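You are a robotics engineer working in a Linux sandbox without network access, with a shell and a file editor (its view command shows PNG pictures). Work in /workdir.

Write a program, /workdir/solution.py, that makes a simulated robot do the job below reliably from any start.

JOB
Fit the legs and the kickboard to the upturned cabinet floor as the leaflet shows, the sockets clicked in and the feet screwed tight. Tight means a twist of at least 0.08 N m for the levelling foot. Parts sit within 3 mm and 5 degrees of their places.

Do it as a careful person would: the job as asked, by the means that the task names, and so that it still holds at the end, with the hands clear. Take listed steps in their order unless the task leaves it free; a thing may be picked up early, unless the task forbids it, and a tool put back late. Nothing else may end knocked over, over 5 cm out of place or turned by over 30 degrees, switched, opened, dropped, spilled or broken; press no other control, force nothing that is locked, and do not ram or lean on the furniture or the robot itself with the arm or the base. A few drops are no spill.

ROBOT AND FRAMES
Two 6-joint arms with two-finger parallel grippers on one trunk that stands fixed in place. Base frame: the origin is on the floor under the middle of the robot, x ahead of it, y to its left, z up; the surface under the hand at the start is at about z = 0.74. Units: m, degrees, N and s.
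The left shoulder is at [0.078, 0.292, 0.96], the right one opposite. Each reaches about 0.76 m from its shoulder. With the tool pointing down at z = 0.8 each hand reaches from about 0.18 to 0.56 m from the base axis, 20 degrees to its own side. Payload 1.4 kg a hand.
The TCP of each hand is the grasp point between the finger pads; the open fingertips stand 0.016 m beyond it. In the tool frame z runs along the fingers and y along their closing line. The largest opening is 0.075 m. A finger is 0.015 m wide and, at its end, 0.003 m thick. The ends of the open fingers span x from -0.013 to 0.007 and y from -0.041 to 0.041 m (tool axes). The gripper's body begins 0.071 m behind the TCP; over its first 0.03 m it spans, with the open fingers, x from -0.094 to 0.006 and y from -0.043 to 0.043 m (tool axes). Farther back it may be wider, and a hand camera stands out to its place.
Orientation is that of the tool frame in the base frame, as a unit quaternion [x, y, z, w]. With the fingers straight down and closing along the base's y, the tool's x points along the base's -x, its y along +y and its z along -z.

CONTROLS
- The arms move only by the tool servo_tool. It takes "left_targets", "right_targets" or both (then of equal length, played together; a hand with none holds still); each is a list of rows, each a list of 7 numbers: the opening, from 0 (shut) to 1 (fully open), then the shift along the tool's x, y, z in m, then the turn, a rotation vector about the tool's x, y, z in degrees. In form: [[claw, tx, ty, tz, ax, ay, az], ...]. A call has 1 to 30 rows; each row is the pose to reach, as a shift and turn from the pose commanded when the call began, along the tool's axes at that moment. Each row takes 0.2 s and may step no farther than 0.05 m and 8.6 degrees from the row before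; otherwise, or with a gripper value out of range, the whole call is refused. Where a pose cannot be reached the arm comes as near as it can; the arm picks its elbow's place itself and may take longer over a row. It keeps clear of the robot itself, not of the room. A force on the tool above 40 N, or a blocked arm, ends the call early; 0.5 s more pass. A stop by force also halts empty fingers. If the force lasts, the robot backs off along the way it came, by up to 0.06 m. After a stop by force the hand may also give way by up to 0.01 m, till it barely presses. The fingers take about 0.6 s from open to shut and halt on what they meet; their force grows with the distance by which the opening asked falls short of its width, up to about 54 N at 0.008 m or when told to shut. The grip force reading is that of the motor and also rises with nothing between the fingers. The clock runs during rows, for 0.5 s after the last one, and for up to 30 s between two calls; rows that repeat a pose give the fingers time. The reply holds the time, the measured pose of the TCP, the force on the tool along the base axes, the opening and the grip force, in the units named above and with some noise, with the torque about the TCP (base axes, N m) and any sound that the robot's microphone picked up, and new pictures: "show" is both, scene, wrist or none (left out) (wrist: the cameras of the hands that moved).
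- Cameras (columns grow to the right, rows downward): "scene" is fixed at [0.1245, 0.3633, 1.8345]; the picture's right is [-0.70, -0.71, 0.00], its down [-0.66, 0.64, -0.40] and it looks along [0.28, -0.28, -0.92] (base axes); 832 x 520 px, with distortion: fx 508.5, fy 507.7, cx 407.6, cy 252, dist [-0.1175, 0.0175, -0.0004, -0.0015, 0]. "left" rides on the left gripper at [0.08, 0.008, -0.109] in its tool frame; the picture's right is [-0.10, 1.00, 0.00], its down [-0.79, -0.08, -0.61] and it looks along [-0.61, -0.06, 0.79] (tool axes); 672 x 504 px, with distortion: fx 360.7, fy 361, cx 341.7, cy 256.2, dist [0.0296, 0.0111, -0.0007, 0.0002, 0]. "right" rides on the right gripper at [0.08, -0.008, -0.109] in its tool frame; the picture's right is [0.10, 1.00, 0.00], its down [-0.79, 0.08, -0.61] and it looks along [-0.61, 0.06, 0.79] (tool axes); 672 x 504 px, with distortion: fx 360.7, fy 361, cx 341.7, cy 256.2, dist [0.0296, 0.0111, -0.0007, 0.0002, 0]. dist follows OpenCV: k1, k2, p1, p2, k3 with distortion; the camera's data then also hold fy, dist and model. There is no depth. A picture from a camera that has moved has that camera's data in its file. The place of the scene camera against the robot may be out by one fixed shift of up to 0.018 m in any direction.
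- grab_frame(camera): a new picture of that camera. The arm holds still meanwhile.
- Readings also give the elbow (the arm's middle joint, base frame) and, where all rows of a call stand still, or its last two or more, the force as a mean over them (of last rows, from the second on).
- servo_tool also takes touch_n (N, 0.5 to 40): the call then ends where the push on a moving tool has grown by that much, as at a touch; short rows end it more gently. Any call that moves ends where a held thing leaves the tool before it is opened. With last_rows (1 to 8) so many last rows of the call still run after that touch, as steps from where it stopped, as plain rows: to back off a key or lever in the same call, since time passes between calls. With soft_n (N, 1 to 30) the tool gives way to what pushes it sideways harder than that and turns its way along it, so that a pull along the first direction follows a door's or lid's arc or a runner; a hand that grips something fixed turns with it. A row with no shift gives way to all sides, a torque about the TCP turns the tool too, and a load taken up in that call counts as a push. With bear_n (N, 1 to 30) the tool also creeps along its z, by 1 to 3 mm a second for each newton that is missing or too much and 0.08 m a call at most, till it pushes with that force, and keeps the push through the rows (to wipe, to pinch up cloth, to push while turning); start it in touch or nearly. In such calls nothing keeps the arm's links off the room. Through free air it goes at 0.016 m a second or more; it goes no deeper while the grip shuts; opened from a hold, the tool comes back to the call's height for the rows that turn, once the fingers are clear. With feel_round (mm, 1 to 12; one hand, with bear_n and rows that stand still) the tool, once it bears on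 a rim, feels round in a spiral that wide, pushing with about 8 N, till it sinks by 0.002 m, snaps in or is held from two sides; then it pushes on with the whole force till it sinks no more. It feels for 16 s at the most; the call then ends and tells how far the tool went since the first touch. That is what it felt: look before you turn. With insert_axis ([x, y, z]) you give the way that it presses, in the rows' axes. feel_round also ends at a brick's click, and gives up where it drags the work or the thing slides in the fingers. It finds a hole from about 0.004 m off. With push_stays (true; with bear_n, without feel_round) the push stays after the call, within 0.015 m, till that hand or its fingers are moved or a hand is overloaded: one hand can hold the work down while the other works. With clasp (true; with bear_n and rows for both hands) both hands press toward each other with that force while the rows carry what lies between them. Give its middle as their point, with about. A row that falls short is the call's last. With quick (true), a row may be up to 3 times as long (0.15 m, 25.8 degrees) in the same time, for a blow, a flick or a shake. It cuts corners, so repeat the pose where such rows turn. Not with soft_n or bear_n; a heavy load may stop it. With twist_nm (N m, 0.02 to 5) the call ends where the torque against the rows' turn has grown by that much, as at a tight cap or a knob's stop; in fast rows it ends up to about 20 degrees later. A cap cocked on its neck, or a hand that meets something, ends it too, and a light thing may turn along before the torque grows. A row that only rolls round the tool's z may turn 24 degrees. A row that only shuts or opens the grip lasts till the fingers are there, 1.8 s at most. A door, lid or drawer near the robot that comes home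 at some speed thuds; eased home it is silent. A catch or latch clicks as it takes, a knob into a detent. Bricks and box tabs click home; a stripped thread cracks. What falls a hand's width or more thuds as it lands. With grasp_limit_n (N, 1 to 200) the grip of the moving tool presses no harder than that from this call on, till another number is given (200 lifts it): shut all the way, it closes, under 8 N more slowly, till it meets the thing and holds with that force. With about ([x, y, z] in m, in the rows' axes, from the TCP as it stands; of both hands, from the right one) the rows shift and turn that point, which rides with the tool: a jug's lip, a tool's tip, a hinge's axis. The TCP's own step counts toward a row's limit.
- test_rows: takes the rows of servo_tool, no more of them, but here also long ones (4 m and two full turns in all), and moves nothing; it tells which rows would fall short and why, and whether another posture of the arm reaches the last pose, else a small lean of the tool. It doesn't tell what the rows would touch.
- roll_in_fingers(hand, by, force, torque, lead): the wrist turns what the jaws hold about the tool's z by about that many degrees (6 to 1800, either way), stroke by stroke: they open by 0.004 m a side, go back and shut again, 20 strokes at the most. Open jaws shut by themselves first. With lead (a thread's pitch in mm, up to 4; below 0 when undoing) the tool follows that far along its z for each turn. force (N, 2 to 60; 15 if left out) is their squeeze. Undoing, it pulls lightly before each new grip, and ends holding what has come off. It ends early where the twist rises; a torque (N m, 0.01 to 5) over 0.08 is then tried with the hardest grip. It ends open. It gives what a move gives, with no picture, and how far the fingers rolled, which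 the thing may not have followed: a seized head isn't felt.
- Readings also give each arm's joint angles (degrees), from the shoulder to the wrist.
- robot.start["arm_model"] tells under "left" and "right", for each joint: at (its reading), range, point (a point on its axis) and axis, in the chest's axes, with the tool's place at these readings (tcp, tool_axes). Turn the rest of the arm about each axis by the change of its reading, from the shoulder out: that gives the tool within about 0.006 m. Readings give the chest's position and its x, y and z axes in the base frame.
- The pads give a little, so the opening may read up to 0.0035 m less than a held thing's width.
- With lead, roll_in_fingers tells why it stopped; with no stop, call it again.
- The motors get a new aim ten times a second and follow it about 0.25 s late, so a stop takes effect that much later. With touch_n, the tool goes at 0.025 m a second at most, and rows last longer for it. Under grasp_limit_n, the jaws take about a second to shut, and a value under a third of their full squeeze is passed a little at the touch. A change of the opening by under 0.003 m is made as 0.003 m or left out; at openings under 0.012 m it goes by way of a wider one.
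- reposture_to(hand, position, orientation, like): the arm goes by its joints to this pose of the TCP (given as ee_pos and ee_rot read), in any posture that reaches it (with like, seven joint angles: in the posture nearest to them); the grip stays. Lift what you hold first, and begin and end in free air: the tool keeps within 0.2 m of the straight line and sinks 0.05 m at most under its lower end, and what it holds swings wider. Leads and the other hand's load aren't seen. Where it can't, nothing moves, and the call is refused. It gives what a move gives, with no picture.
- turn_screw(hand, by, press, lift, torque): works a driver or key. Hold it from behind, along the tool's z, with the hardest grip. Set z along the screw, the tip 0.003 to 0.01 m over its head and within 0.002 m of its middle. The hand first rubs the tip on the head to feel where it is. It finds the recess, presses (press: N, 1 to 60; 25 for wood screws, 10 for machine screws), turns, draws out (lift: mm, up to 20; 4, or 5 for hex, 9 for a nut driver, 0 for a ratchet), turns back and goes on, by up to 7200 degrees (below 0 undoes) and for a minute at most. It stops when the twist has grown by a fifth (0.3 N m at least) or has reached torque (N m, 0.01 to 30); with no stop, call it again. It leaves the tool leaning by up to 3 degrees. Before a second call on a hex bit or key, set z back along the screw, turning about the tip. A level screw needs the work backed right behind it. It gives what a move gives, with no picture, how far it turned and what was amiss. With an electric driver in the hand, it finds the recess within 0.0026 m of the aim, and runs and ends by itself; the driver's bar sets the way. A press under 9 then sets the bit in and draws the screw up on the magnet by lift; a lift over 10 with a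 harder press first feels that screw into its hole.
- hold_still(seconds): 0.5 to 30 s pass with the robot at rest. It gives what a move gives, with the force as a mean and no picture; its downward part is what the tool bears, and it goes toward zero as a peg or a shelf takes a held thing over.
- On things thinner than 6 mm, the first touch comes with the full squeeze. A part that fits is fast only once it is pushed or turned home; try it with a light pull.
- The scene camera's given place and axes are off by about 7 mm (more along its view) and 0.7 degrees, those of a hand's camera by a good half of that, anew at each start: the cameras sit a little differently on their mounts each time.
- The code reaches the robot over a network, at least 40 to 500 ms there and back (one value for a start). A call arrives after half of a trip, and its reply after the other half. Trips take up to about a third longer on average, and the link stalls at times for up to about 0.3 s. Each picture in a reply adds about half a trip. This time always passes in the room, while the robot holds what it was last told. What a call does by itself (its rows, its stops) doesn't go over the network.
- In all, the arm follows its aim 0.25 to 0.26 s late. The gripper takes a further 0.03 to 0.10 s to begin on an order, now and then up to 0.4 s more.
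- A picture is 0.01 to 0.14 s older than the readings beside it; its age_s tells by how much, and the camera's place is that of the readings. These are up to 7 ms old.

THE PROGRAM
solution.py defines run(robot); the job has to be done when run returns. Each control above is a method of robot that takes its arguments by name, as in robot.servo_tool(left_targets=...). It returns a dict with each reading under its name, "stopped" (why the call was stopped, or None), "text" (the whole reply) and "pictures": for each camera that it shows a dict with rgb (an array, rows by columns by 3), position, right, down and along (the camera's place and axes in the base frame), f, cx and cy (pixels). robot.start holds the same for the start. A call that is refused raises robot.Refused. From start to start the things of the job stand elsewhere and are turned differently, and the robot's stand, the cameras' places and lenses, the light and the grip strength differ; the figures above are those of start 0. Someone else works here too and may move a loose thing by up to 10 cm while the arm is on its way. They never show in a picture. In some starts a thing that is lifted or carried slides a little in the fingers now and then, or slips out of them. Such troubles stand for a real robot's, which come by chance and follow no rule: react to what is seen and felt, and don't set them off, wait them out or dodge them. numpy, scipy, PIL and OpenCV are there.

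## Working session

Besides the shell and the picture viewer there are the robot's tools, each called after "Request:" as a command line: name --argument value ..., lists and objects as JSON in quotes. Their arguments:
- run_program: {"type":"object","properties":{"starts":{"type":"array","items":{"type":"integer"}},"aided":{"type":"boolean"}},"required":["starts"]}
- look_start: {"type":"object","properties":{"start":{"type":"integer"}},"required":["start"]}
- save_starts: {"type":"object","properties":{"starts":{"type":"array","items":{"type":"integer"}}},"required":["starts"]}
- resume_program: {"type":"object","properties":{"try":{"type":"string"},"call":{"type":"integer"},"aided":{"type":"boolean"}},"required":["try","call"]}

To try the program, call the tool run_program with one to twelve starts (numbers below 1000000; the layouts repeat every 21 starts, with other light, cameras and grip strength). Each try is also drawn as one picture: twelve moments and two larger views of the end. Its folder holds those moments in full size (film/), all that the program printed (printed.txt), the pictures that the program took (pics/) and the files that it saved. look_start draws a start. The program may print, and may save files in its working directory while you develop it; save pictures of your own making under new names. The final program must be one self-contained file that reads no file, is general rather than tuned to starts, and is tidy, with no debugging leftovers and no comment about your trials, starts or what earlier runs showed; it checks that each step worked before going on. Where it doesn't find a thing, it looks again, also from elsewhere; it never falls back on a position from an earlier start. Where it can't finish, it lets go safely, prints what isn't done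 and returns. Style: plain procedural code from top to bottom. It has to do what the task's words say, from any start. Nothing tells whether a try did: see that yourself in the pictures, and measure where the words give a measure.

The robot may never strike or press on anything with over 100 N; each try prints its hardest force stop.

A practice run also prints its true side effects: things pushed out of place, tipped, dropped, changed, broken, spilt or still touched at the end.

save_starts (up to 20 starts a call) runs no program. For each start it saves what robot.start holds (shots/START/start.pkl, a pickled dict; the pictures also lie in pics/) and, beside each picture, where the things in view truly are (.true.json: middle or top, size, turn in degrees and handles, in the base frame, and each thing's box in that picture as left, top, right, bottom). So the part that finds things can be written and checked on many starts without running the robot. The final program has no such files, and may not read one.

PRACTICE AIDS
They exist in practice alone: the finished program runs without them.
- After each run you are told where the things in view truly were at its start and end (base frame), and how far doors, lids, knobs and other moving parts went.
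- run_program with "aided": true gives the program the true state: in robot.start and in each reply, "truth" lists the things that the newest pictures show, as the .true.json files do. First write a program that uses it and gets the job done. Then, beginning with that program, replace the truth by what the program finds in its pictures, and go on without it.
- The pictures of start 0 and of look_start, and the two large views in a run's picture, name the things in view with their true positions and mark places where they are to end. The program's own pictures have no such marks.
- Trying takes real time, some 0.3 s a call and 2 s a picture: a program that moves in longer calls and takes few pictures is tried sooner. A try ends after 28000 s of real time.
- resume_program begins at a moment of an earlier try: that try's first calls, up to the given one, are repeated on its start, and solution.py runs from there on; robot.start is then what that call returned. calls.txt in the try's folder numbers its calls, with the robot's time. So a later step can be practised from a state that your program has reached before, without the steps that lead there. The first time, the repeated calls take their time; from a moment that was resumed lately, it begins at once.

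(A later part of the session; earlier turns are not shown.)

```bash
cd /workdir; cat src/p20_vision.py src/p30_arm.py
```

```text
# ---------------------------------------------------------------- edge fitting

# Nominal colours, as parts of the floor's white; a pair of them gives the channel of an edge.
COLOURS = np.array([[0.78, 0.67, 0.48], [0.18, 0.18, 0.19], [0.5, 0.52, 0.55], [1.0, 1.0, 1.0],
                    [0.52, 0.64, 0.54], [0.85, 0.62, 0.42], [0.03, 0.03, 0.03], [0.3, 0.26, 0.2],
                    [0.2, 0.2, 0.2], [0.6, 0.5, 0.35]])


def edge_channels():
    """Per pair (inside, outside) the mix of colours that rises outward, or zeros."""
    table = np.zeros((len(COLOURS), len(COLOURS), 3))
    for a, b in ((BLACK, TOP), (BLACK, WHITE), (BLACK, GREEN), (BLACK, WOOD), (BLACK, GREY),
                 (BLACK, RIM), (GREY, WHITE), (GREEN, WHITE), (VOID, BLACK), (HOLE, WHITE),
                 (HOLE, WOOD), (TOP, WHITE), (RIM, WHITE), (WOOD, WHITE), (HAND, WHITE),
                 (HAND, TOP), (HAND, GREEN), (HAND, WOOD), (HAND, RIM)):
        table[a, b] = unit(COLOURS[b] - COLOURS[a])
    for a in (GREY, GREEN):
        for b in (TOP, WOOD, RIM):
            table[a, b] = (1.6, 0.0, -1.5) if a == GREY else (2.0, -1.7, 0.0)
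    table[GREY, GREEN] = (-1.0, 2.0, -1.0)
    return table - table.transpose(1, 0, 2)


CHANNELS = edge_channels()


def make_view(picture, pose, white):
    return {"rgb": picture["rgb"].astype(np.float32) / np.float32(white), "pose": pose,
            "f": np.array([picture["f"], picture.get("fy", picture["f"])]),
            "centre": np.array([picture["cx"], picture["cy"]]),
            "dist": np.array(picture.get("dist", np.zeros(5)), float), "own": []}


def to_pixels(view, xy):
    k1, k2, p1, p2, k3 = view["dist"]
    x, y = xy[..., 0], xy[..., 1]
    r = np.minimum(x * x + y * y, 2.0)
    gain = 1 + r * (k1 + r * (k2 + r * k3))
    bent = np.stack([x * gain + 2 * p1 * x * y + p2 * (r + 2 * x * x),
                     y * gain + 2 * p2 * x * y + p1 * (r + 2 * y * y)], -1)
    return bent * view["f"] + view["centre"]


def project(view, points):
    local = apply(inverse(view["pose"]), points)
    return to_pixels(view, local[..., :2] / np.maximum(local[..., 2:], 1e-3))


def to_rays(view, pixels):
    lens = np.array([[view["f"][0], 0, view["centre"][0]], [0, view["f"][1], view["centre"][1]],
                     [0, 0, 1]])
    xy = cv2.undistortPoints(np.array(pixels, float).reshape(-1, 1, 2), lens, view["dist"])[:, 0]
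    return np.c_[xy, np.ones(len(xy))] @ view["pose"][:3, :3].T


def on_level(view, pixels, height):
    rays = to_rays(view, pixels)
    eye = view["pose"][:3, 3]
    return eye + rays * (height - eye[2]) / np.minimum(rays[:, 2:], -1e-3)


def inside_picture(view, pixels, margin):
    rows, columns = view["rgb"].shape[:2]
    return ((pixels > margin) & (pixels < np.array([columns, rows]) - 1 - margin)).all(-1)


def cast(view, things, xy):
    """Material, depth and index of the thing that each ray meets first."""
    rays = np.c_[xy, np.ones(len(xy))]
    depth = np.full(len(rays), np.inf)
    material = np.full(len(rays), TOP)
    owner = np.full(len(rays), -1)
    ways = unit(rays)
    for index, thing in enumerate(things):
        pose = inverse(view["pose"]) @ thing["pose"]
        for piece in SHAPES[thing["kind"]]:
            middle = apply(pose, piece["middle"])
            along = ways @ middle
            near = np.nonzero((middle @ middle - along ** 2 < piece["radius"] ** 2)
                              & (along > -piece["radius"]))[0]
            if not len(near):
                continue
            normals = piece["planes"][:, :3] @ pose[:3, :3].T
            slope = rays[near] @ normals.T
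            slope[np.abs(slope) < 1e-12] = 1e-12
            reach = (normals @ pose[:3, 3] - piece["planes"][:, 3]) / slope
            enter = np.where(slope < 0, reach, -np.inf).max(1)
            leave = np.where(slope > 0, reach, np.inf).min(1)
            hit = (enter < leave) & (enter > 0) & (enter < depth[near])
            depth[near[hit]], material[near[hit]] = enter[hit], piece["material"]
            owner[near[hit]] = index
    return material, depth, owner


def outline(view, things, spacing):
    """Points on the outlines of the things' pieces (camera frame), and outward normals."""
    points, normals = [np.zeros((0, 3))], [np.zeros((0, 2))]
    for thing in things:
        pose = inverse(view["pose"]) @ thing["pose"]
        eye = inverse(pose)[:3, 3]
        for piece in SHAPES[thing["kind"]]:
            if not piece["traced"]:
                continue
            facing = piece["faces"][:, :3] @ eye + piece["faces"][:, 3] > 0
            rim = facing[piece["between"][:, 0]] != facing[piece["between"][:, 1]]
            ends = apply(pose, piece["edges"][rim])
            ends = ends[ends[:, :, 2].max(1) > 0.03]
            if not len(ends):
                continue
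            length = np.linalg.norm(ends[:, 1] - ends[:, 0], axis=1)
            total = np.r_[0, np.cumsum(length)]
            middle = apply(pose, piece["middle"])
            gap = spacing * np.linalg.norm(middle) / view["f"][0] * piece["sparse"]
            marks = np.arange(gap / 2, total[-1], gap)
            which = np.searchsorted(total, marks) - 1
            way = ends[which, 1] - ends[which, 0]
            spot = ends[which, 0] + way * ((marks - total[which]) / length[which])[:, None]
            plane = np.cross(spot, way)
            plane *= -np.sign(plane @ middle)[:, None]
            ahead = spot[:, 2] > 0.03
            points.append(spot[ahead])
            normals.append(unit(plane[ahead, :2]))
    return np.vstack(points), np.vstack(normals)


def visible_edges(view, things, others, reach, spacing=3.0):
    """Outline points that show a colour step: base frame place, normal and channel of each."""
    points, normals = outline(view, things, spacing)
    xy = points[:, :2] / points[:, 2:]
    keep = (np.abs(xy) < 1.3).all(1) & inside_picture(view, to_pixels(view, xy), reach + 3)
    points, normals, xy = points[keep], normals[keep], xy[keep]
    scene = things + others + view["own"]
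    offsets = np.array([-1.0, 1.5, 3.0, -3.0 - reach, 3.0 + reach]) / view["f"][0]
    probes = (xy[None] + offsets[:, None, None] * normals[None]).reshape(-1, 2)
    material, depth, owner = (a.reshape(5, -1) for a in cast(view, scene, probes))
    channel = CHANNELS[material[0], material[1]]
    keep = (owner[0] >= 0) & (owner[0] < len(things)) & channel.any(1)
    keep &= (material[1] == material[2]) & (depth[0] > points[:, 2] - 0.02)
    keep &= (depth[1] > points[:, 2] - 0.004) | (owner[1] == owner[0])
    keep &= ~((material == HAND) & (material[0] != HAND)).any(0)
    return apply(view["pose"], points[keep]), normals[keep], channel[keep]


def find_steps(view, points, normals, channel, reach):
    """How far along its normal each edge lies in the picture (pixels), and its strength."""
    ticks = np.arange(-reach - 3, reach + 3.01, 0.5)
    across = normals[:, ::-1] * (1, -1)
    line = project(view, points)[:, None] + ticks[None, :, None] * normals[:, None]
    profile = 0
    for side in (-1.0, 0.0, 1.0):
        spots = (line + side * across[:, None]).astype(np.float32)
        profile = profile + cv2.remap(view["rgb"], spots[..., 0], spots[..., 1], cv2.INTER_LINEAR,
                                      borderMode=cv2.BORDER_REPLICATE) / 3
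    slope = ndimage.gaussian_filter1d((profile * channel[:, None]).sum(2), 1.6, order=1) * 2
    peak = (slope[:, 6:-6] >= slope[:, 5:-7]) & (slope[:, 6:-6] > slope[:, 7:-5])
    score = slope[:, 6:-6] * peak * np.exp(-0.5 * (ticks[6:-6] / reach) ** 2)
    best = score.argmax(1) + 6
    rows = np.arange(len(best))
    before, at, after = slope[rows, best - 1], slope[rows, best], slope[rows, best + 1]
    fine = np.clip((after - before) / np.maximum(2 * (2 * at - before - after), 1e-9), -1, 1)
    return ticks[best] + 0.5 * fine, np.where(score.max(1) > 0, at, 0.0)


def edge_rows(view, points, normals, origin):
    """Pixels along each normal per shift and turn of the points about the origin."""
    local = apply(inverse(view["pose"]), points)
    xy = local[:, :2] / local[:, 2:]
    pull = np.c_[normals, -(normals * xy).sum(1)] * view["f"][0] / local[:, 2:]
    pull = pull @ view["pose"][:3, :3].T
    return np.c_[pull, np.cross(points - origin, pull)]


def fit_edges(views, things, others, slack, reaches=(10, 5, 3, 2), centre=None, spacing=3.0):
    """Move the things as one until their outlines lie on the pictures' edges.

    slack gives the deviations allowed from centre (left out: the first thing's pose). The result
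    holds the first thing's pose, the information on it, and the share of edges that agree.
    """
    pose = things[0]["pose"]
    centre = pose if centre is None else centre
    prior = np.diag(1 / np.asarray(slack) ** 2)
    result = {"pose": pose, "info": np.zeros((6, 6)), "share": 0.0, "count": 0}
    for reach in reaches:
        change = pose @ inverse(things[0]["pose"])
        placed = [{"kind": t["kind"], "pose": change @ t["pose"]} for t in things]
        terms = []
        for view in views:
            points, normals, channel = visible_edges(view, placed, others, reach, spacing)
            if len(points):
                miss, strength = find_steps(view, points, normals, channel, reach)
                terms.append(np.c_[edge_rows(view, points, normals, pose[:3, 3]), miss,
                                   np.clip(strength / 0.012 - 0.3, 0, 1)])
        if sum(map(len, terms)) < 8:
            return dict(result, share=0.0, count=0)
        terms = np.vstack(terms)
        rows, miss, clear = terms[:, :6], terms[:, 6], terms[:, 7]
        back, step = step_between(pose, centre), np.zeros(6)
        for width in np.geomspace(reach, max(0.12 * reach, 0.35), 6):
            weight = clear / (1 + ((miss - rows @ step) / width) ** 2) ** 2
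            info = (rows.T * weight) @ rows / max(0.7, 0.15 * reach) ** 2
            pull = rows.T @ (weight * miss) / max(0.7, 0.15 * reach) ** 2
            step = np.linalg.solve(info + prior, pull + prior @ back)
        pose = moved(pose, step)
        agree = (np.abs(miss - rows @ step) < 0.9) & (clear > 0.3)
        result = {"pose": pose, "info": info, "share": agree.mean(), "count": int(agree.sum())}
    return result


# ---------------------------------------------------------------- arm geometry

SHOULDER = {hand: np.array([0.06, 0.3 * SIDE[hand], 0.9599]) for hand in HANDS}
LOWEST = np.array([-100, -50, 24, -84, 6, -114]) * DEG
HIGHEST = np.array([125, 114, 168, 84, 174, 114]) * DEG
MIDWAY = np.array([20, 30, 90, 40, 90, 0]) * DEG
DOWN = np.diag([-1.0, 1.0, -1.0])


def chain(hand, q):
    """Tool pose, joint places and joint axes; q may hold many postures."""
    side, q = SIDE[hand], np.asarray(q)
    base = rot_z(-side * q[..., 0])
    upper = base @ rot_y(q[..., 1])
    fore = upper @ rot_y(q[..., 2] - np.pi / 2)
    wrist = fore @ rot_y(q[..., 3])
    swung = wrist @ rot_z(side * (q[..., 4] - np.pi / 2))
    rolled = swung @ rot_x(-side * q[..., 5])
    links = [0 * base[..., 0], 0.02 * base[..., 0], 0.264 * upper[..., 2],
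             fore @ (0.245, 0, 0.06), 0.074 * wrist[..., 0], 0 * base[..., 0]]
    places = SHOULDER[hand] + np.cumsum(np.stack(links, -2), -2)
    axes = np.stack([-side * base[..., 2], base[..., 1], base[..., 1], base[..., 1],
                     side * wrist[..., 2], -side * swung[..., 0]], -2)
    tool = frame(rolled @ rot_y(np.pi / 2), places[..., 5, :] + rolled @ (0.1663, 0, -0.044))
    return tool, places, axes


def tool_at(hand, q):
    return chain(hand, q)[0]


def jacobian(hand, q, point=None):
    tool, places, axes = chain(hand, q)
    return np.vstack([np.cross(axes, (tool[:3, 3] if point is None else point) - places).T, axes.T])


def joints_for(hand, tool):
    """The posture for each tool pose; the elbow comes out straight where it is too far."""
    side, turn = SIDE[hand], tool[..., :3, :3]
    centre = tool[..., :3, 3] - turn @ (0.044, 0, 0.1663) - SHOULDER[hand]
    bearing = np.arctan2(centre[..., 1], centre[..., 0])
    local = rot_z(-bearing) @ turn
    dip = wrap(np.arctan2(-local[..., 2, 2], local[..., 0, 2]) - np.pi / 2) + np.pi / 2
    swing = np.arcsin(np.clip(local[..., 1, 2], -1, 1))
    rest = rot_z(-swing) @ rot_y(-dip) @ local
    roll = np.arctan2(rest[..., 2, 1], rest[..., 1, 1])
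    out = np.hypot(centre[..., 0], centre[..., 1]) - 0.02 - 0.074 * np.cos(dip)
    up = centre[..., 2] + 0.074 * np.sin(dip)
    upper, fore = 0.264, np.hypot(0.245, 0.06)
    bend = np.arccos(np.clip((out ** 2 + up ** 2 - upper ** 2 - fore ** 2) / (2 * upper * fore),
                             -1, 1))
    lift = np.arctan2(out, up) - np.arctan2(fore * np.sin(bend), upper + fore * np.cos(bend))
    elbow = bend + np.arctan2(0.06, 0.245)
    return np.stack([-side * bearing, lift, elbow, dip - lift - elbow + np.pi / 2,
                     np.pi / 2 + side * swing, -side * roll], -1)


def leeway(q):
    """The angle that is left to the nearest joint limit."""
    return np.minimum(q - LOWEST, HIGHEST - q).min(-1)


def hand_turn(yaw, pitch, lean=0.0):
    """Fingers down, pitched away from the camera's side, then turned about the vertical."""
    return rot_z(yaw) @ rot_y(-np.asarray(pitch)) @ rot_x(lean) @ DOWN


def weight_torques(hand, q):
    tool, places, axes = chain(hand, q)
    middles = (places[..., 1:4, :] + places[..., 2:5, :]) / 2
    masses = [(1.47, middles[..., 0, :], 2), (0.98, middles[..., 1, :], 3),
              (0.47, middles[..., 2, :], 4), (1.0, places[..., 5, :] + 0.07 * tool[..., :3, 2], 6)]
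    return sum((np.cross(point[..., None, :] - places, -9.8 * mass * UP) * axes).sum(-1)
               * (np.arange(6) < carriers) for mass, point, carriers in masses)


# An arm's errors: joint offsets, the camera's seat, sag per N m, and each joint's gain.
ERRORS = np.r_[np.zeros(12), np.array([0, 0.02, 0.15, 0.5, -0.3, 0]) * DEG, np.zeros(6)]
ERROR_SPREAD = np.r_[np.full(6, 1.6 * DEG), spread(3, 0.6),
                     np.array([0.01, 0.03, 0.1, 0.3, 0.5, 0.01]) * DEG, np.full(6, 0.003)]
PLAY = np.array([0.15, 0.02, 0.0, 0.09, 0.13, 0.07]) * DEG


def joint_error(hand, q, way, errors):
    """True minus read joint angles; way tells to which side each motor pulls."""
    return (errors[:6] + errors[12:18] * weight_torques(hand, q) + errors[18:] * (q - MIDWAY)
            - PLAY * way)
```

```bash
cd /workdir; cat src/p40_moving.py src/p45_clearance.py
```

```text
# ---------------------------------------------------------------- moving

WORLD = {}
ARMS = {}
STIFFNESS = np.array([80.0, 80.0, 80.0, 12.0, 10.0, 10.0])
FRICTION = np.array([0.42, 1.35, 1.05, 1.05, 0.95, 0.68]) * DEG
WIDEST = 0.075


def picture_pose(picture):
    turn = Rotation.from_matrix(np.c_[picture["right"], picture["down"], picture["along"]])
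    return frame(turn.as_matrix(), picture["position"])


def read_joints(hand, reply):
    """The joint readings, sharpened by the finer reading of the tool's pose."""
    q = np.array(reply[hand + "_joint angles"])[[0, 1, 3, 4, 5, 6]] * DEG
    read = frame(Rotation.from_quat(reply[hand + "_ee_rot"]).as_matrix(), reply[hand + "_ee_pos"])
    scale = spread(0.1, 0.08)
    rows = np.vstack([jacobian(hand, q) / scale[:, None], np.eye(6) / (0.04 * DEG)])
    misses = np.r_[step_between(tool_at(hand, q), read) / scale, np.zeros(6)]
    return q + np.linalg.lstsq(rows, misses, rcond=None)[0]


def begin(robot):
    WORLD.update(robot=robot, reply=robot.start, things=[], sightings=[], sounds=[], floor=None,
                 views=[], scene=np.eye(4), random=np.random.default_rng(0),
                 white={camera: np.full(3, 180.0) for camera in HANDS + ("scene",)})
    for hand in HANDS:
        q = read_joints(hand, robot.start)
        ARMS[hand] = {
            "q": q, "aim": q, "way": np.zeros(6), "claw": 1.0, "held": None, "opening": WIDEST,
            "errors": ERRORS.copy(), "drag": np.c_[np.zeros(6), FRICTION],
            "doubt": np.tile(np.diag([0.7, 0.2]) ** 2, (6, 1, 1)),
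            "seat": inverse(tool_at(hand, q)) @ picture_pose(robot.start["pictures"][hand])}


def note(reply):
    """Take over the readings of a reply."""
    WORLD["reply"] = reply
    WORLD["sounds"] += [str(value) for key, value in reply.items() if "sound" in key]
    for hand, arm in ARMS.items():
        arm["q"] = read_joints(hand, reply)
        arm["opening"] = reply[hand + "_opening"]
        lag = arm["aim"] - arm["q"] - arm["drag"][:, 0]
        arm["way"] = np.tanh(3 * lag / FRICTION)
    return reply


def posture(hand):
    """The true joint angles."""
    arm = ARMS[hand]
    return arm["q"] + joint_error(hand, arm["q"], arm["way"], arm["errors"])


def tool_now(hand):
    return tool_at(hand, posture(hand))


def as_read(hand, q, way=0.0):
    errors = ARMS[hand]["errors"]
    return q - joint_error(hand, q - errors[:6], way, errors)


def rows_through(hand, aims, pace):
    """The aims with as many more between them as the pace needs."""
    rows, last = [], ARMS[hand]["aim"]
    for aim in aims:
        ends = tool_at(hand, np.linspace(last, aim, 5))
        steps = np.array([step_between(a, b) for a, b in zip(ends, ends[1:])])
        size = 4 * max(np.linalg.norm(steps[:, :3], axis=1).max() / 0.042,
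                       np.linalg.norm(steps[:, 3:], axis=1).max() / (7.5 * DEG))
        rows += list(np.linspace(last, aim, max(1, int(np.ceil(size / pace))) + 1)[1:])
        last = aim
    return rows


def send(hand, aims, claw=None, **options):
    """Play joint aims, one a row. After a stop the robot aims at where the arm stands."""
    arm = ARMS[hand]
    arm["claw"] = arm["claw"] if claw is None else float(np.clip(claw, 0, 1))
    aims = np.clip(aims, LOWEST - [3, 3, 6, 3, 3, 3] * np.array(DEG), HIGHEST + 3 * DEG)
    turned = np.abs(aims - arm["aim"]).sum(1).max()
    parts = np.array_split(aims, int(np.ceil(len(aims) / (30 if turned < 100 * DEG else 13))))
    for part in parts:
        steps = inverse(tool_at(hand, arm["aim"])) @ tool_at(hand, part)
        rows = np.c_[np.full(len(part), arm["claw"]), steps[:, :3, 3],
                     vector_of(steps[:, :3, :3]) / DEG]
        extra = {k: v for k, v in options.items() if k != "show" or part is parts[-1]}
        reply = WORLD["robot"].servo_tool(**{hand + "_targets": rows.tolist()}, **extra)
        arm["aim"] = part[-1]
        if reply["stopped"]:
            arm["aim"] = read_joints(hand, reply)
            loosen(hand, 1.0)
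            return note(reply)
        note(reply)
    return reply


def loosen(hand, degrees):
    """Allow for a change of what lies between the aims and the joints."""
    ARMS[hand]["doubt"][:, 0, 0] += degrees ** 2


def learn_drag(hand, before, way):
    """Update each joint's sag and friction from how far it trails its aim."""
    arm = ARMS[hand]
    went = (arm["q"] - before) / DEG
    for j in range(6):
        doubt = arm["doubt"][j] + np.diag([1.0, 0.3]) * min(0.004 + 0.004 * abs(went[j]), 0.08)
        side = np.sign(went[j]) if abs(went[j]) > 0.08 else way[j]
        row = np.array([1.0, side])
        miss = arm["aim"][j] - arm["q"][j] - row @ arm["drag"][j]
        if side != 0 and (abs(went[j]) > 0.08 or miss * side > 0):
            gain = doubt @ row / (row @ doubt @ row + 0.2 ** 2)
            arm["drag"][j] += gain * miss
            doubt = doubt - np.outer(gain, row @ doubt)
        arm["drag"][j, 1] = np.clip(arm["drag"][j, 1], 0.5 * FRICTION[j], 1.6 * FRICTION[j])
        arm["doubt"][j] = doubt


def follow(hand, postures, pace=1.0, claw=None, load=0.0, free=True, rest=1, **options):
    """Move through true postures, leading each joint by its friction.

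    load holds joint torques to add, for each posture or for all. Only free moves teach the drag.
    """
    arm = ARMS[hand]
    before, last, side, aims = arm["q"], posture(hand), arm["way"], []
    postures = np.atleast_2d(postures)
    for q, torque in zip(postures, np.broadcast_to(load, postures.shape)):
        way = np.where(np.abs(q - last) > 0.1 * DEG, np.sign(q - last), 0.0)
        side = np.where(way != 0, way, side)
        lead = arm["drag"][:, 0] + arm["drag"][:, 1] * (side + way) / 2 + torque / STIFFNESS
        if not aims and np.abs(q - last).max() > 2 * DEG and free:
            aims.append(before + lead)
        aims.append(as_read(hand, q, side) + lead)
        last = np.where(way != 0, q, last)
    rows = rows_through(hand, aims[:1], 1.0) if len(aims) > len(postures) else []
    start, arm["aim"] = arm["aim"], rows[-1] if rows else arm["aim"]
    rows += rows_through(hand, aims[bool(rows):], pace)
    arm["aim"] = start
    reply = send(hand, np.array(rows + rows[-1:] * rest), claw, **options)
    if free and not reply["stopped"]:
        learn_drag(hand, before, way)
    return reply


def straight(hand, start, goal, step=0.015):
    """Postures along the straight way between two tool poses, without the first."""
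    change = step_between(start, goal)
    count = int(max(np.linalg.norm(change[:3]) / step, np.linalg.norm(change[3:]) / (6 * DEG))) + 1
    return joints_for(hand, np.array([moved(start, change * (i + 1) / count)
                                      for i in range(count)]))


def glide(hand, goal, pace=0.5, **options):
    return follow(hand, straight(hand, tool_now(hand), goal), pace, **options)


def settle(hand, goal, within, point=(0, 0, 0), tries=4):
    """Correct until a point of the tool is that near to its place, heights counting half."""
    for _ in range(tries):
        now = tool_now(hand)
        miss = (apply(goal, point) - apply(now, point)) * (1, 1, 0.5)
        if np.linalg.norm(miss) < within and np.abs(step_between(now, goal)[3:]).max() < 0.8 * DEG:
            return True
        follow(hand, joints_for(hand, goal), 0.3)
    return False


def set_claw(hand, opening, rows=4, **options):
    return send(hand, np.array([ARMS[hand]["aim"]] * rows), opening / WIDEST, **options)


def take_aim(hand, q=None):
    """Give the arm a known aim again, after a call that has shifted it by itself."""
    arm = ARMS[hand]
    aim = arm["q"] + arm["drag"][:, 0] if q is None else q
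    tool = tool_at(hand, aim)
    reply = WORLD["robot"].reposture_to(hand=hand, position=tool[:3, 3].tolist(),
                                        orientation=Rotation.from_matrix(tool[:3, :3]).as_quat()
                                        .tolist())
    arm["aim"] = aim
    return note(reply)


# ---------------------------------------------------------------- keeping clear

# What each thing takes up, in mm: middle, half sizes, and whether it is round about z.
BULK = {
    "socket": [((0, 0, 8), (29, 29, 8), False), ((0, 0, 27), (22, 22, 11), True)],
    "leg": [((0, 0, 47.5), (16, 16, 47.5), True)],
    "foot": [((0, 0, 15), (10, 10, 15), True), ((0, 0, 39), (17, 17, 9), True),
             ((0, 0, 56), (27, 27, 8), True)],
    "clip": [((0, 0, 8), (20, 20, 8), True), ((0, 29, 8), (10, 10, 8), False)],
    "floor": [((0, 0, -8), (170, 120, 8), False)],
    "board": [((0, 0, 57.5), (170, 8, 57.5), False), ((-115, -12, 28), (15, 5, 17), False),
              ((115, -12, 28), (15, 5, 17), False)],
    "stand": [((0, 0, 13), (75, 32, 13), False)],
    "block": [((0, 0, 21), (78, 78, 21), False)],
    "leaflet": [((0, -15, 150), (215, 15, 155), False)],
    "trunk": [((40, 0, 800), (130, 440, 42), False), ((-20, 0, 1300), (60, 60, 500), True)],
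}
TRUNK = {"kind": "trunk", "pose": np.eye(4)}


def finger_balls():
    balls = []
    for z, far, radius in ((14, -10, 2), (7, -13, 2), (0, -18, 2.5), (-8, -25, 3.5), (-17, -33, 5),
                           (-28, -42, 7), (-42, -55, 10), (-58, -85, 11)):
        for x in np.linspace(7 - radius, far + radius, int(-far / (6 + radius)) + 2):
            balls.append((x, radius, z, radius))
    return np.array(balls) * MM


FINGER_BALLS = finger_balls()
BODY_BALLS = MM * np.array(
    [(x, y, -82, 14) for x in (-80, -56, -32, -8) for y in (-32, -11, 11, 32)]
    + [(-44, 0, -120, 34), (-44, 0, -160, 38), (15, 0, -125, 8), (35, 0, -122, 8),
       (55, 0, -119, 8), (85, -6, -114, 18), (85, 6, -114, 18)])


def skin(kind):
    """Points on a thing's surface."""
    points = []
    for middle, half, round_ in BULK[kind]:
        if round_:
            points.append(middle + prism(circle(half[0], 12), -half[2], half[2]))
            points.append(middle + layers((circle(half[0], 12), 0)))
        else:
            points.append(np.add(middle, box(*(np.linspace(-h, h, int(h / 12) + 2) for h in half))))
    return np.vstack(points) * MM


SKINS = {kind: skin(kind) for kind in ("socket", "leg", "foot", "clip", "board")}


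def distance_to(thing, points):
    local = apply(inverse(thing["pose"]), points)
    nearest = np.inf
    for middle, half, round_ in BULK[thing["kind"]]:
        out = np.abs(local - np.array(middle) * MM)
        if round_:
            out[..., 0], out[..., 1] = np.hypot(out[..., 0], out[..., 1]), -1.0
        out -= np.array(half) * MM
        gap = np.linalg.norm(np.maximum(out, 0), axis=-1) + np.minimum(out.max(-1), 0)
        nearest = np.minimum(nearest, gap)
    return nearest


def hand_balls(opening):
    finger = FINGER_BALLS + (0, opening / 2, 0, 0)
    return np.vstack([finger, finger * (1, -1, 1, 1), BODY_BALLS])


def arm_balls(hand, q):
    """Middles and radii of balls that cover the arm's links."""
    places = chain(hand, q)[1]
    spots = [(1, 0.5, 0.045), (1, 1.0, 0.06), (2, 0.25, 0.05), (2, 0.5, 0.04), (2, 0.75, 0.04),
             (2, 1.0, 0.045), (3, 0.6, 0.05)]
    middles = [places[..., j, :] * (1 - part) + places[..., j + 1, :] * part for j, part, _ in spots]
    return np.stack(middles, -2), np.array([radius for _, _, radius in spots])


def gaps(middles, radii, things, table=True):
    """The least distance of each row of balls from the things."""
    gap = (middles[..., 2] - radii).min(-1) - TABLE if table else np.ones(middles.shape[:-2])
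    low, high = middles.min(-2), middles.max(-2)
    for thing in things:
        size = max(np.linalg.norm(m) + np.linalg.norm(h) for m, h, _ in BULK[thing["kind"]]) * MM
        place = thing["pose"][:3, 3]
        near = np.linalg.norm(np.clip(place, low, high) - place, axis=-1) < size + 0.06
        if near.any():
            gap[near] = np.minimum(gap[near], (distance_to(thing, middles[near]) - radii).min(-1))
    return gap


def obstacles(*but):
    held = [arm["held"]["thing"] for arm in ARMS.values() if arm["held"]]
    return [t for t in WORLD["things"] if not any(t is other for other in list(but) + held)]


def other_hand(hand):
    return HANDS[hand == "left"]


def hand_gaps(tools, opening, things):
    balls = hand_balls(opening)
    return gaps(apply(tools, balls[:, :3]), balls[:, 3], things + [TRUNK])


def room(hand, postures, opening=None, things=None):
    """For each posture, how clear the arm and its load are of the things and the other arm."""
    postures = np.atleast_2d(postures)
    things = obstacles() if things is None else things
    tools, held = tool_at(hand, postures), ARMS[hand]["held"]
    balls = hand_balls(ARMS[hand]["opening"] if opening is None else opening)
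    if held:
        points = apply(held["grip"], SKINS[held["thing"]["kind"]])
        balls = np.vstack([balls, np.c_[points, np.zeros(len(points))]])
    own, sizes = arm_balls(hand, postures)
    middles = np.concatenate([apply(tools, balls[:, :3]), own], -2)
    radii = np.r_[balls[:, 3], sizes]
    gap = gaps(middles, radii, things + [TRUNK])
    other = other_hand(hand)
    links, sizes = arm_balls(other, posture(other))
    coarse = MM * np.array([(-10, 0, -10, 50), (-44, 0, -75, 75), (-44, 0, -150, 45),
                            (30, 0, -120, 20), (80, 0, -114, 25)])
    theirs = np.vstack([np.c_[links, sizes],
                        np.c_[apply(tool_now(other), coarse[:, :3]), coarse[:, 3]]])
    for *middle, radius in theirs:
        apart = np.linalg.norm(middles - middle, axis=-1) - radii - radius
        gap = np.minimum(gap, apart.min(-1) - 0.01)
    for middle in (SHOULDER[hand] - 0.08 * UP, SHOULDER[hand], own[:, :1]):
        apart = np.linalg.norm(middles[:, :len(balls)] - middle, axis=-1) - balls[:, 3] - 0.05
        gap = np.minimum(gap, apart.min(-1))
    return gap


def way_room(hand, postures, margin):
    """The least room along joint moves; near its ends the way needs no more than they have."""
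    path = np.vstack([np.linspace(a, b, int(np.abs(a - b).max() / (2.5 * DEG)) + 2)
                      for a, b in zip(postures, postures[1:])])
    gap = room(hand, path)
    places = tool_at(hand, path)[:, :3, 3]
    need = np.full(len(path), margin)
    for end in (0, -1):
        apart = np.linalg.norm(places - places[end], axis=1) + 0.1 * np.abs(path - path[end]).max(1)
        need = np.minimum(need, gap[end] - 0.004 + 0.25 * apart)
    return (gap - need).min()


def plan_way(hand, goal, margin=0.03):
    """Postures that lead to the goal, raised as far as the things on the way need it."""
    start = posture(hand)

    def raised(q, degrees, tip):
        return np.clip(q + degrees * DEG * np.array([0, -1, -tip, 0.6, 0, 0]), LOWEST, HIGHEST)

    ways = [[start, goal]]
    for degrees in (8, 16, 28, 42):
        for tip in (0.0, 0.7, -0.7):
            first, last = raised(start, degrees, tip), raised(goal, degrees, tip)
            ways += [[start, (first + last) / 2, goal], [start, first, goal], [start, last, goal],
                     [start, first, last, goal]]
    for _ in range(60):
        jitter = WORLD["random"].normal(0, 15 * DEG, (2, 6))
        ways.append([start, raised(start + jitter[0], 20, 0), raised(goal + jitter[1], 20, 0), goal])
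    best, most = None, -0.5 * margin
    for way in ways:
        spare = way_room(hand, way, margin)
        if spare >= 0:
            return way[1:]
        if spare > most:
            best, most = way[1:], spare
    return best


def travel(hand, goal, pace=1.0, **options):
    """Go to a posture by a clear way."""
    way = plan_way(hand, goal)
    if way is None:
        raise RuntimeError("the %s arm has no clear way" % hand)
    reply = follow(hand, way, pace, **options)
    if reply["stopped"] and not ARMS[hand]["held"]:
        raise RuntimeError("the %s arm was stopped on its way" % hand)
    return reply


def park(hand):
    goal = np.array([-35, -25, 75, 60, 90, 0]) * DEG
    if np.abs(posture(hand) - goal).max() > 6 * DEG:
        travel(hand, goal)
```

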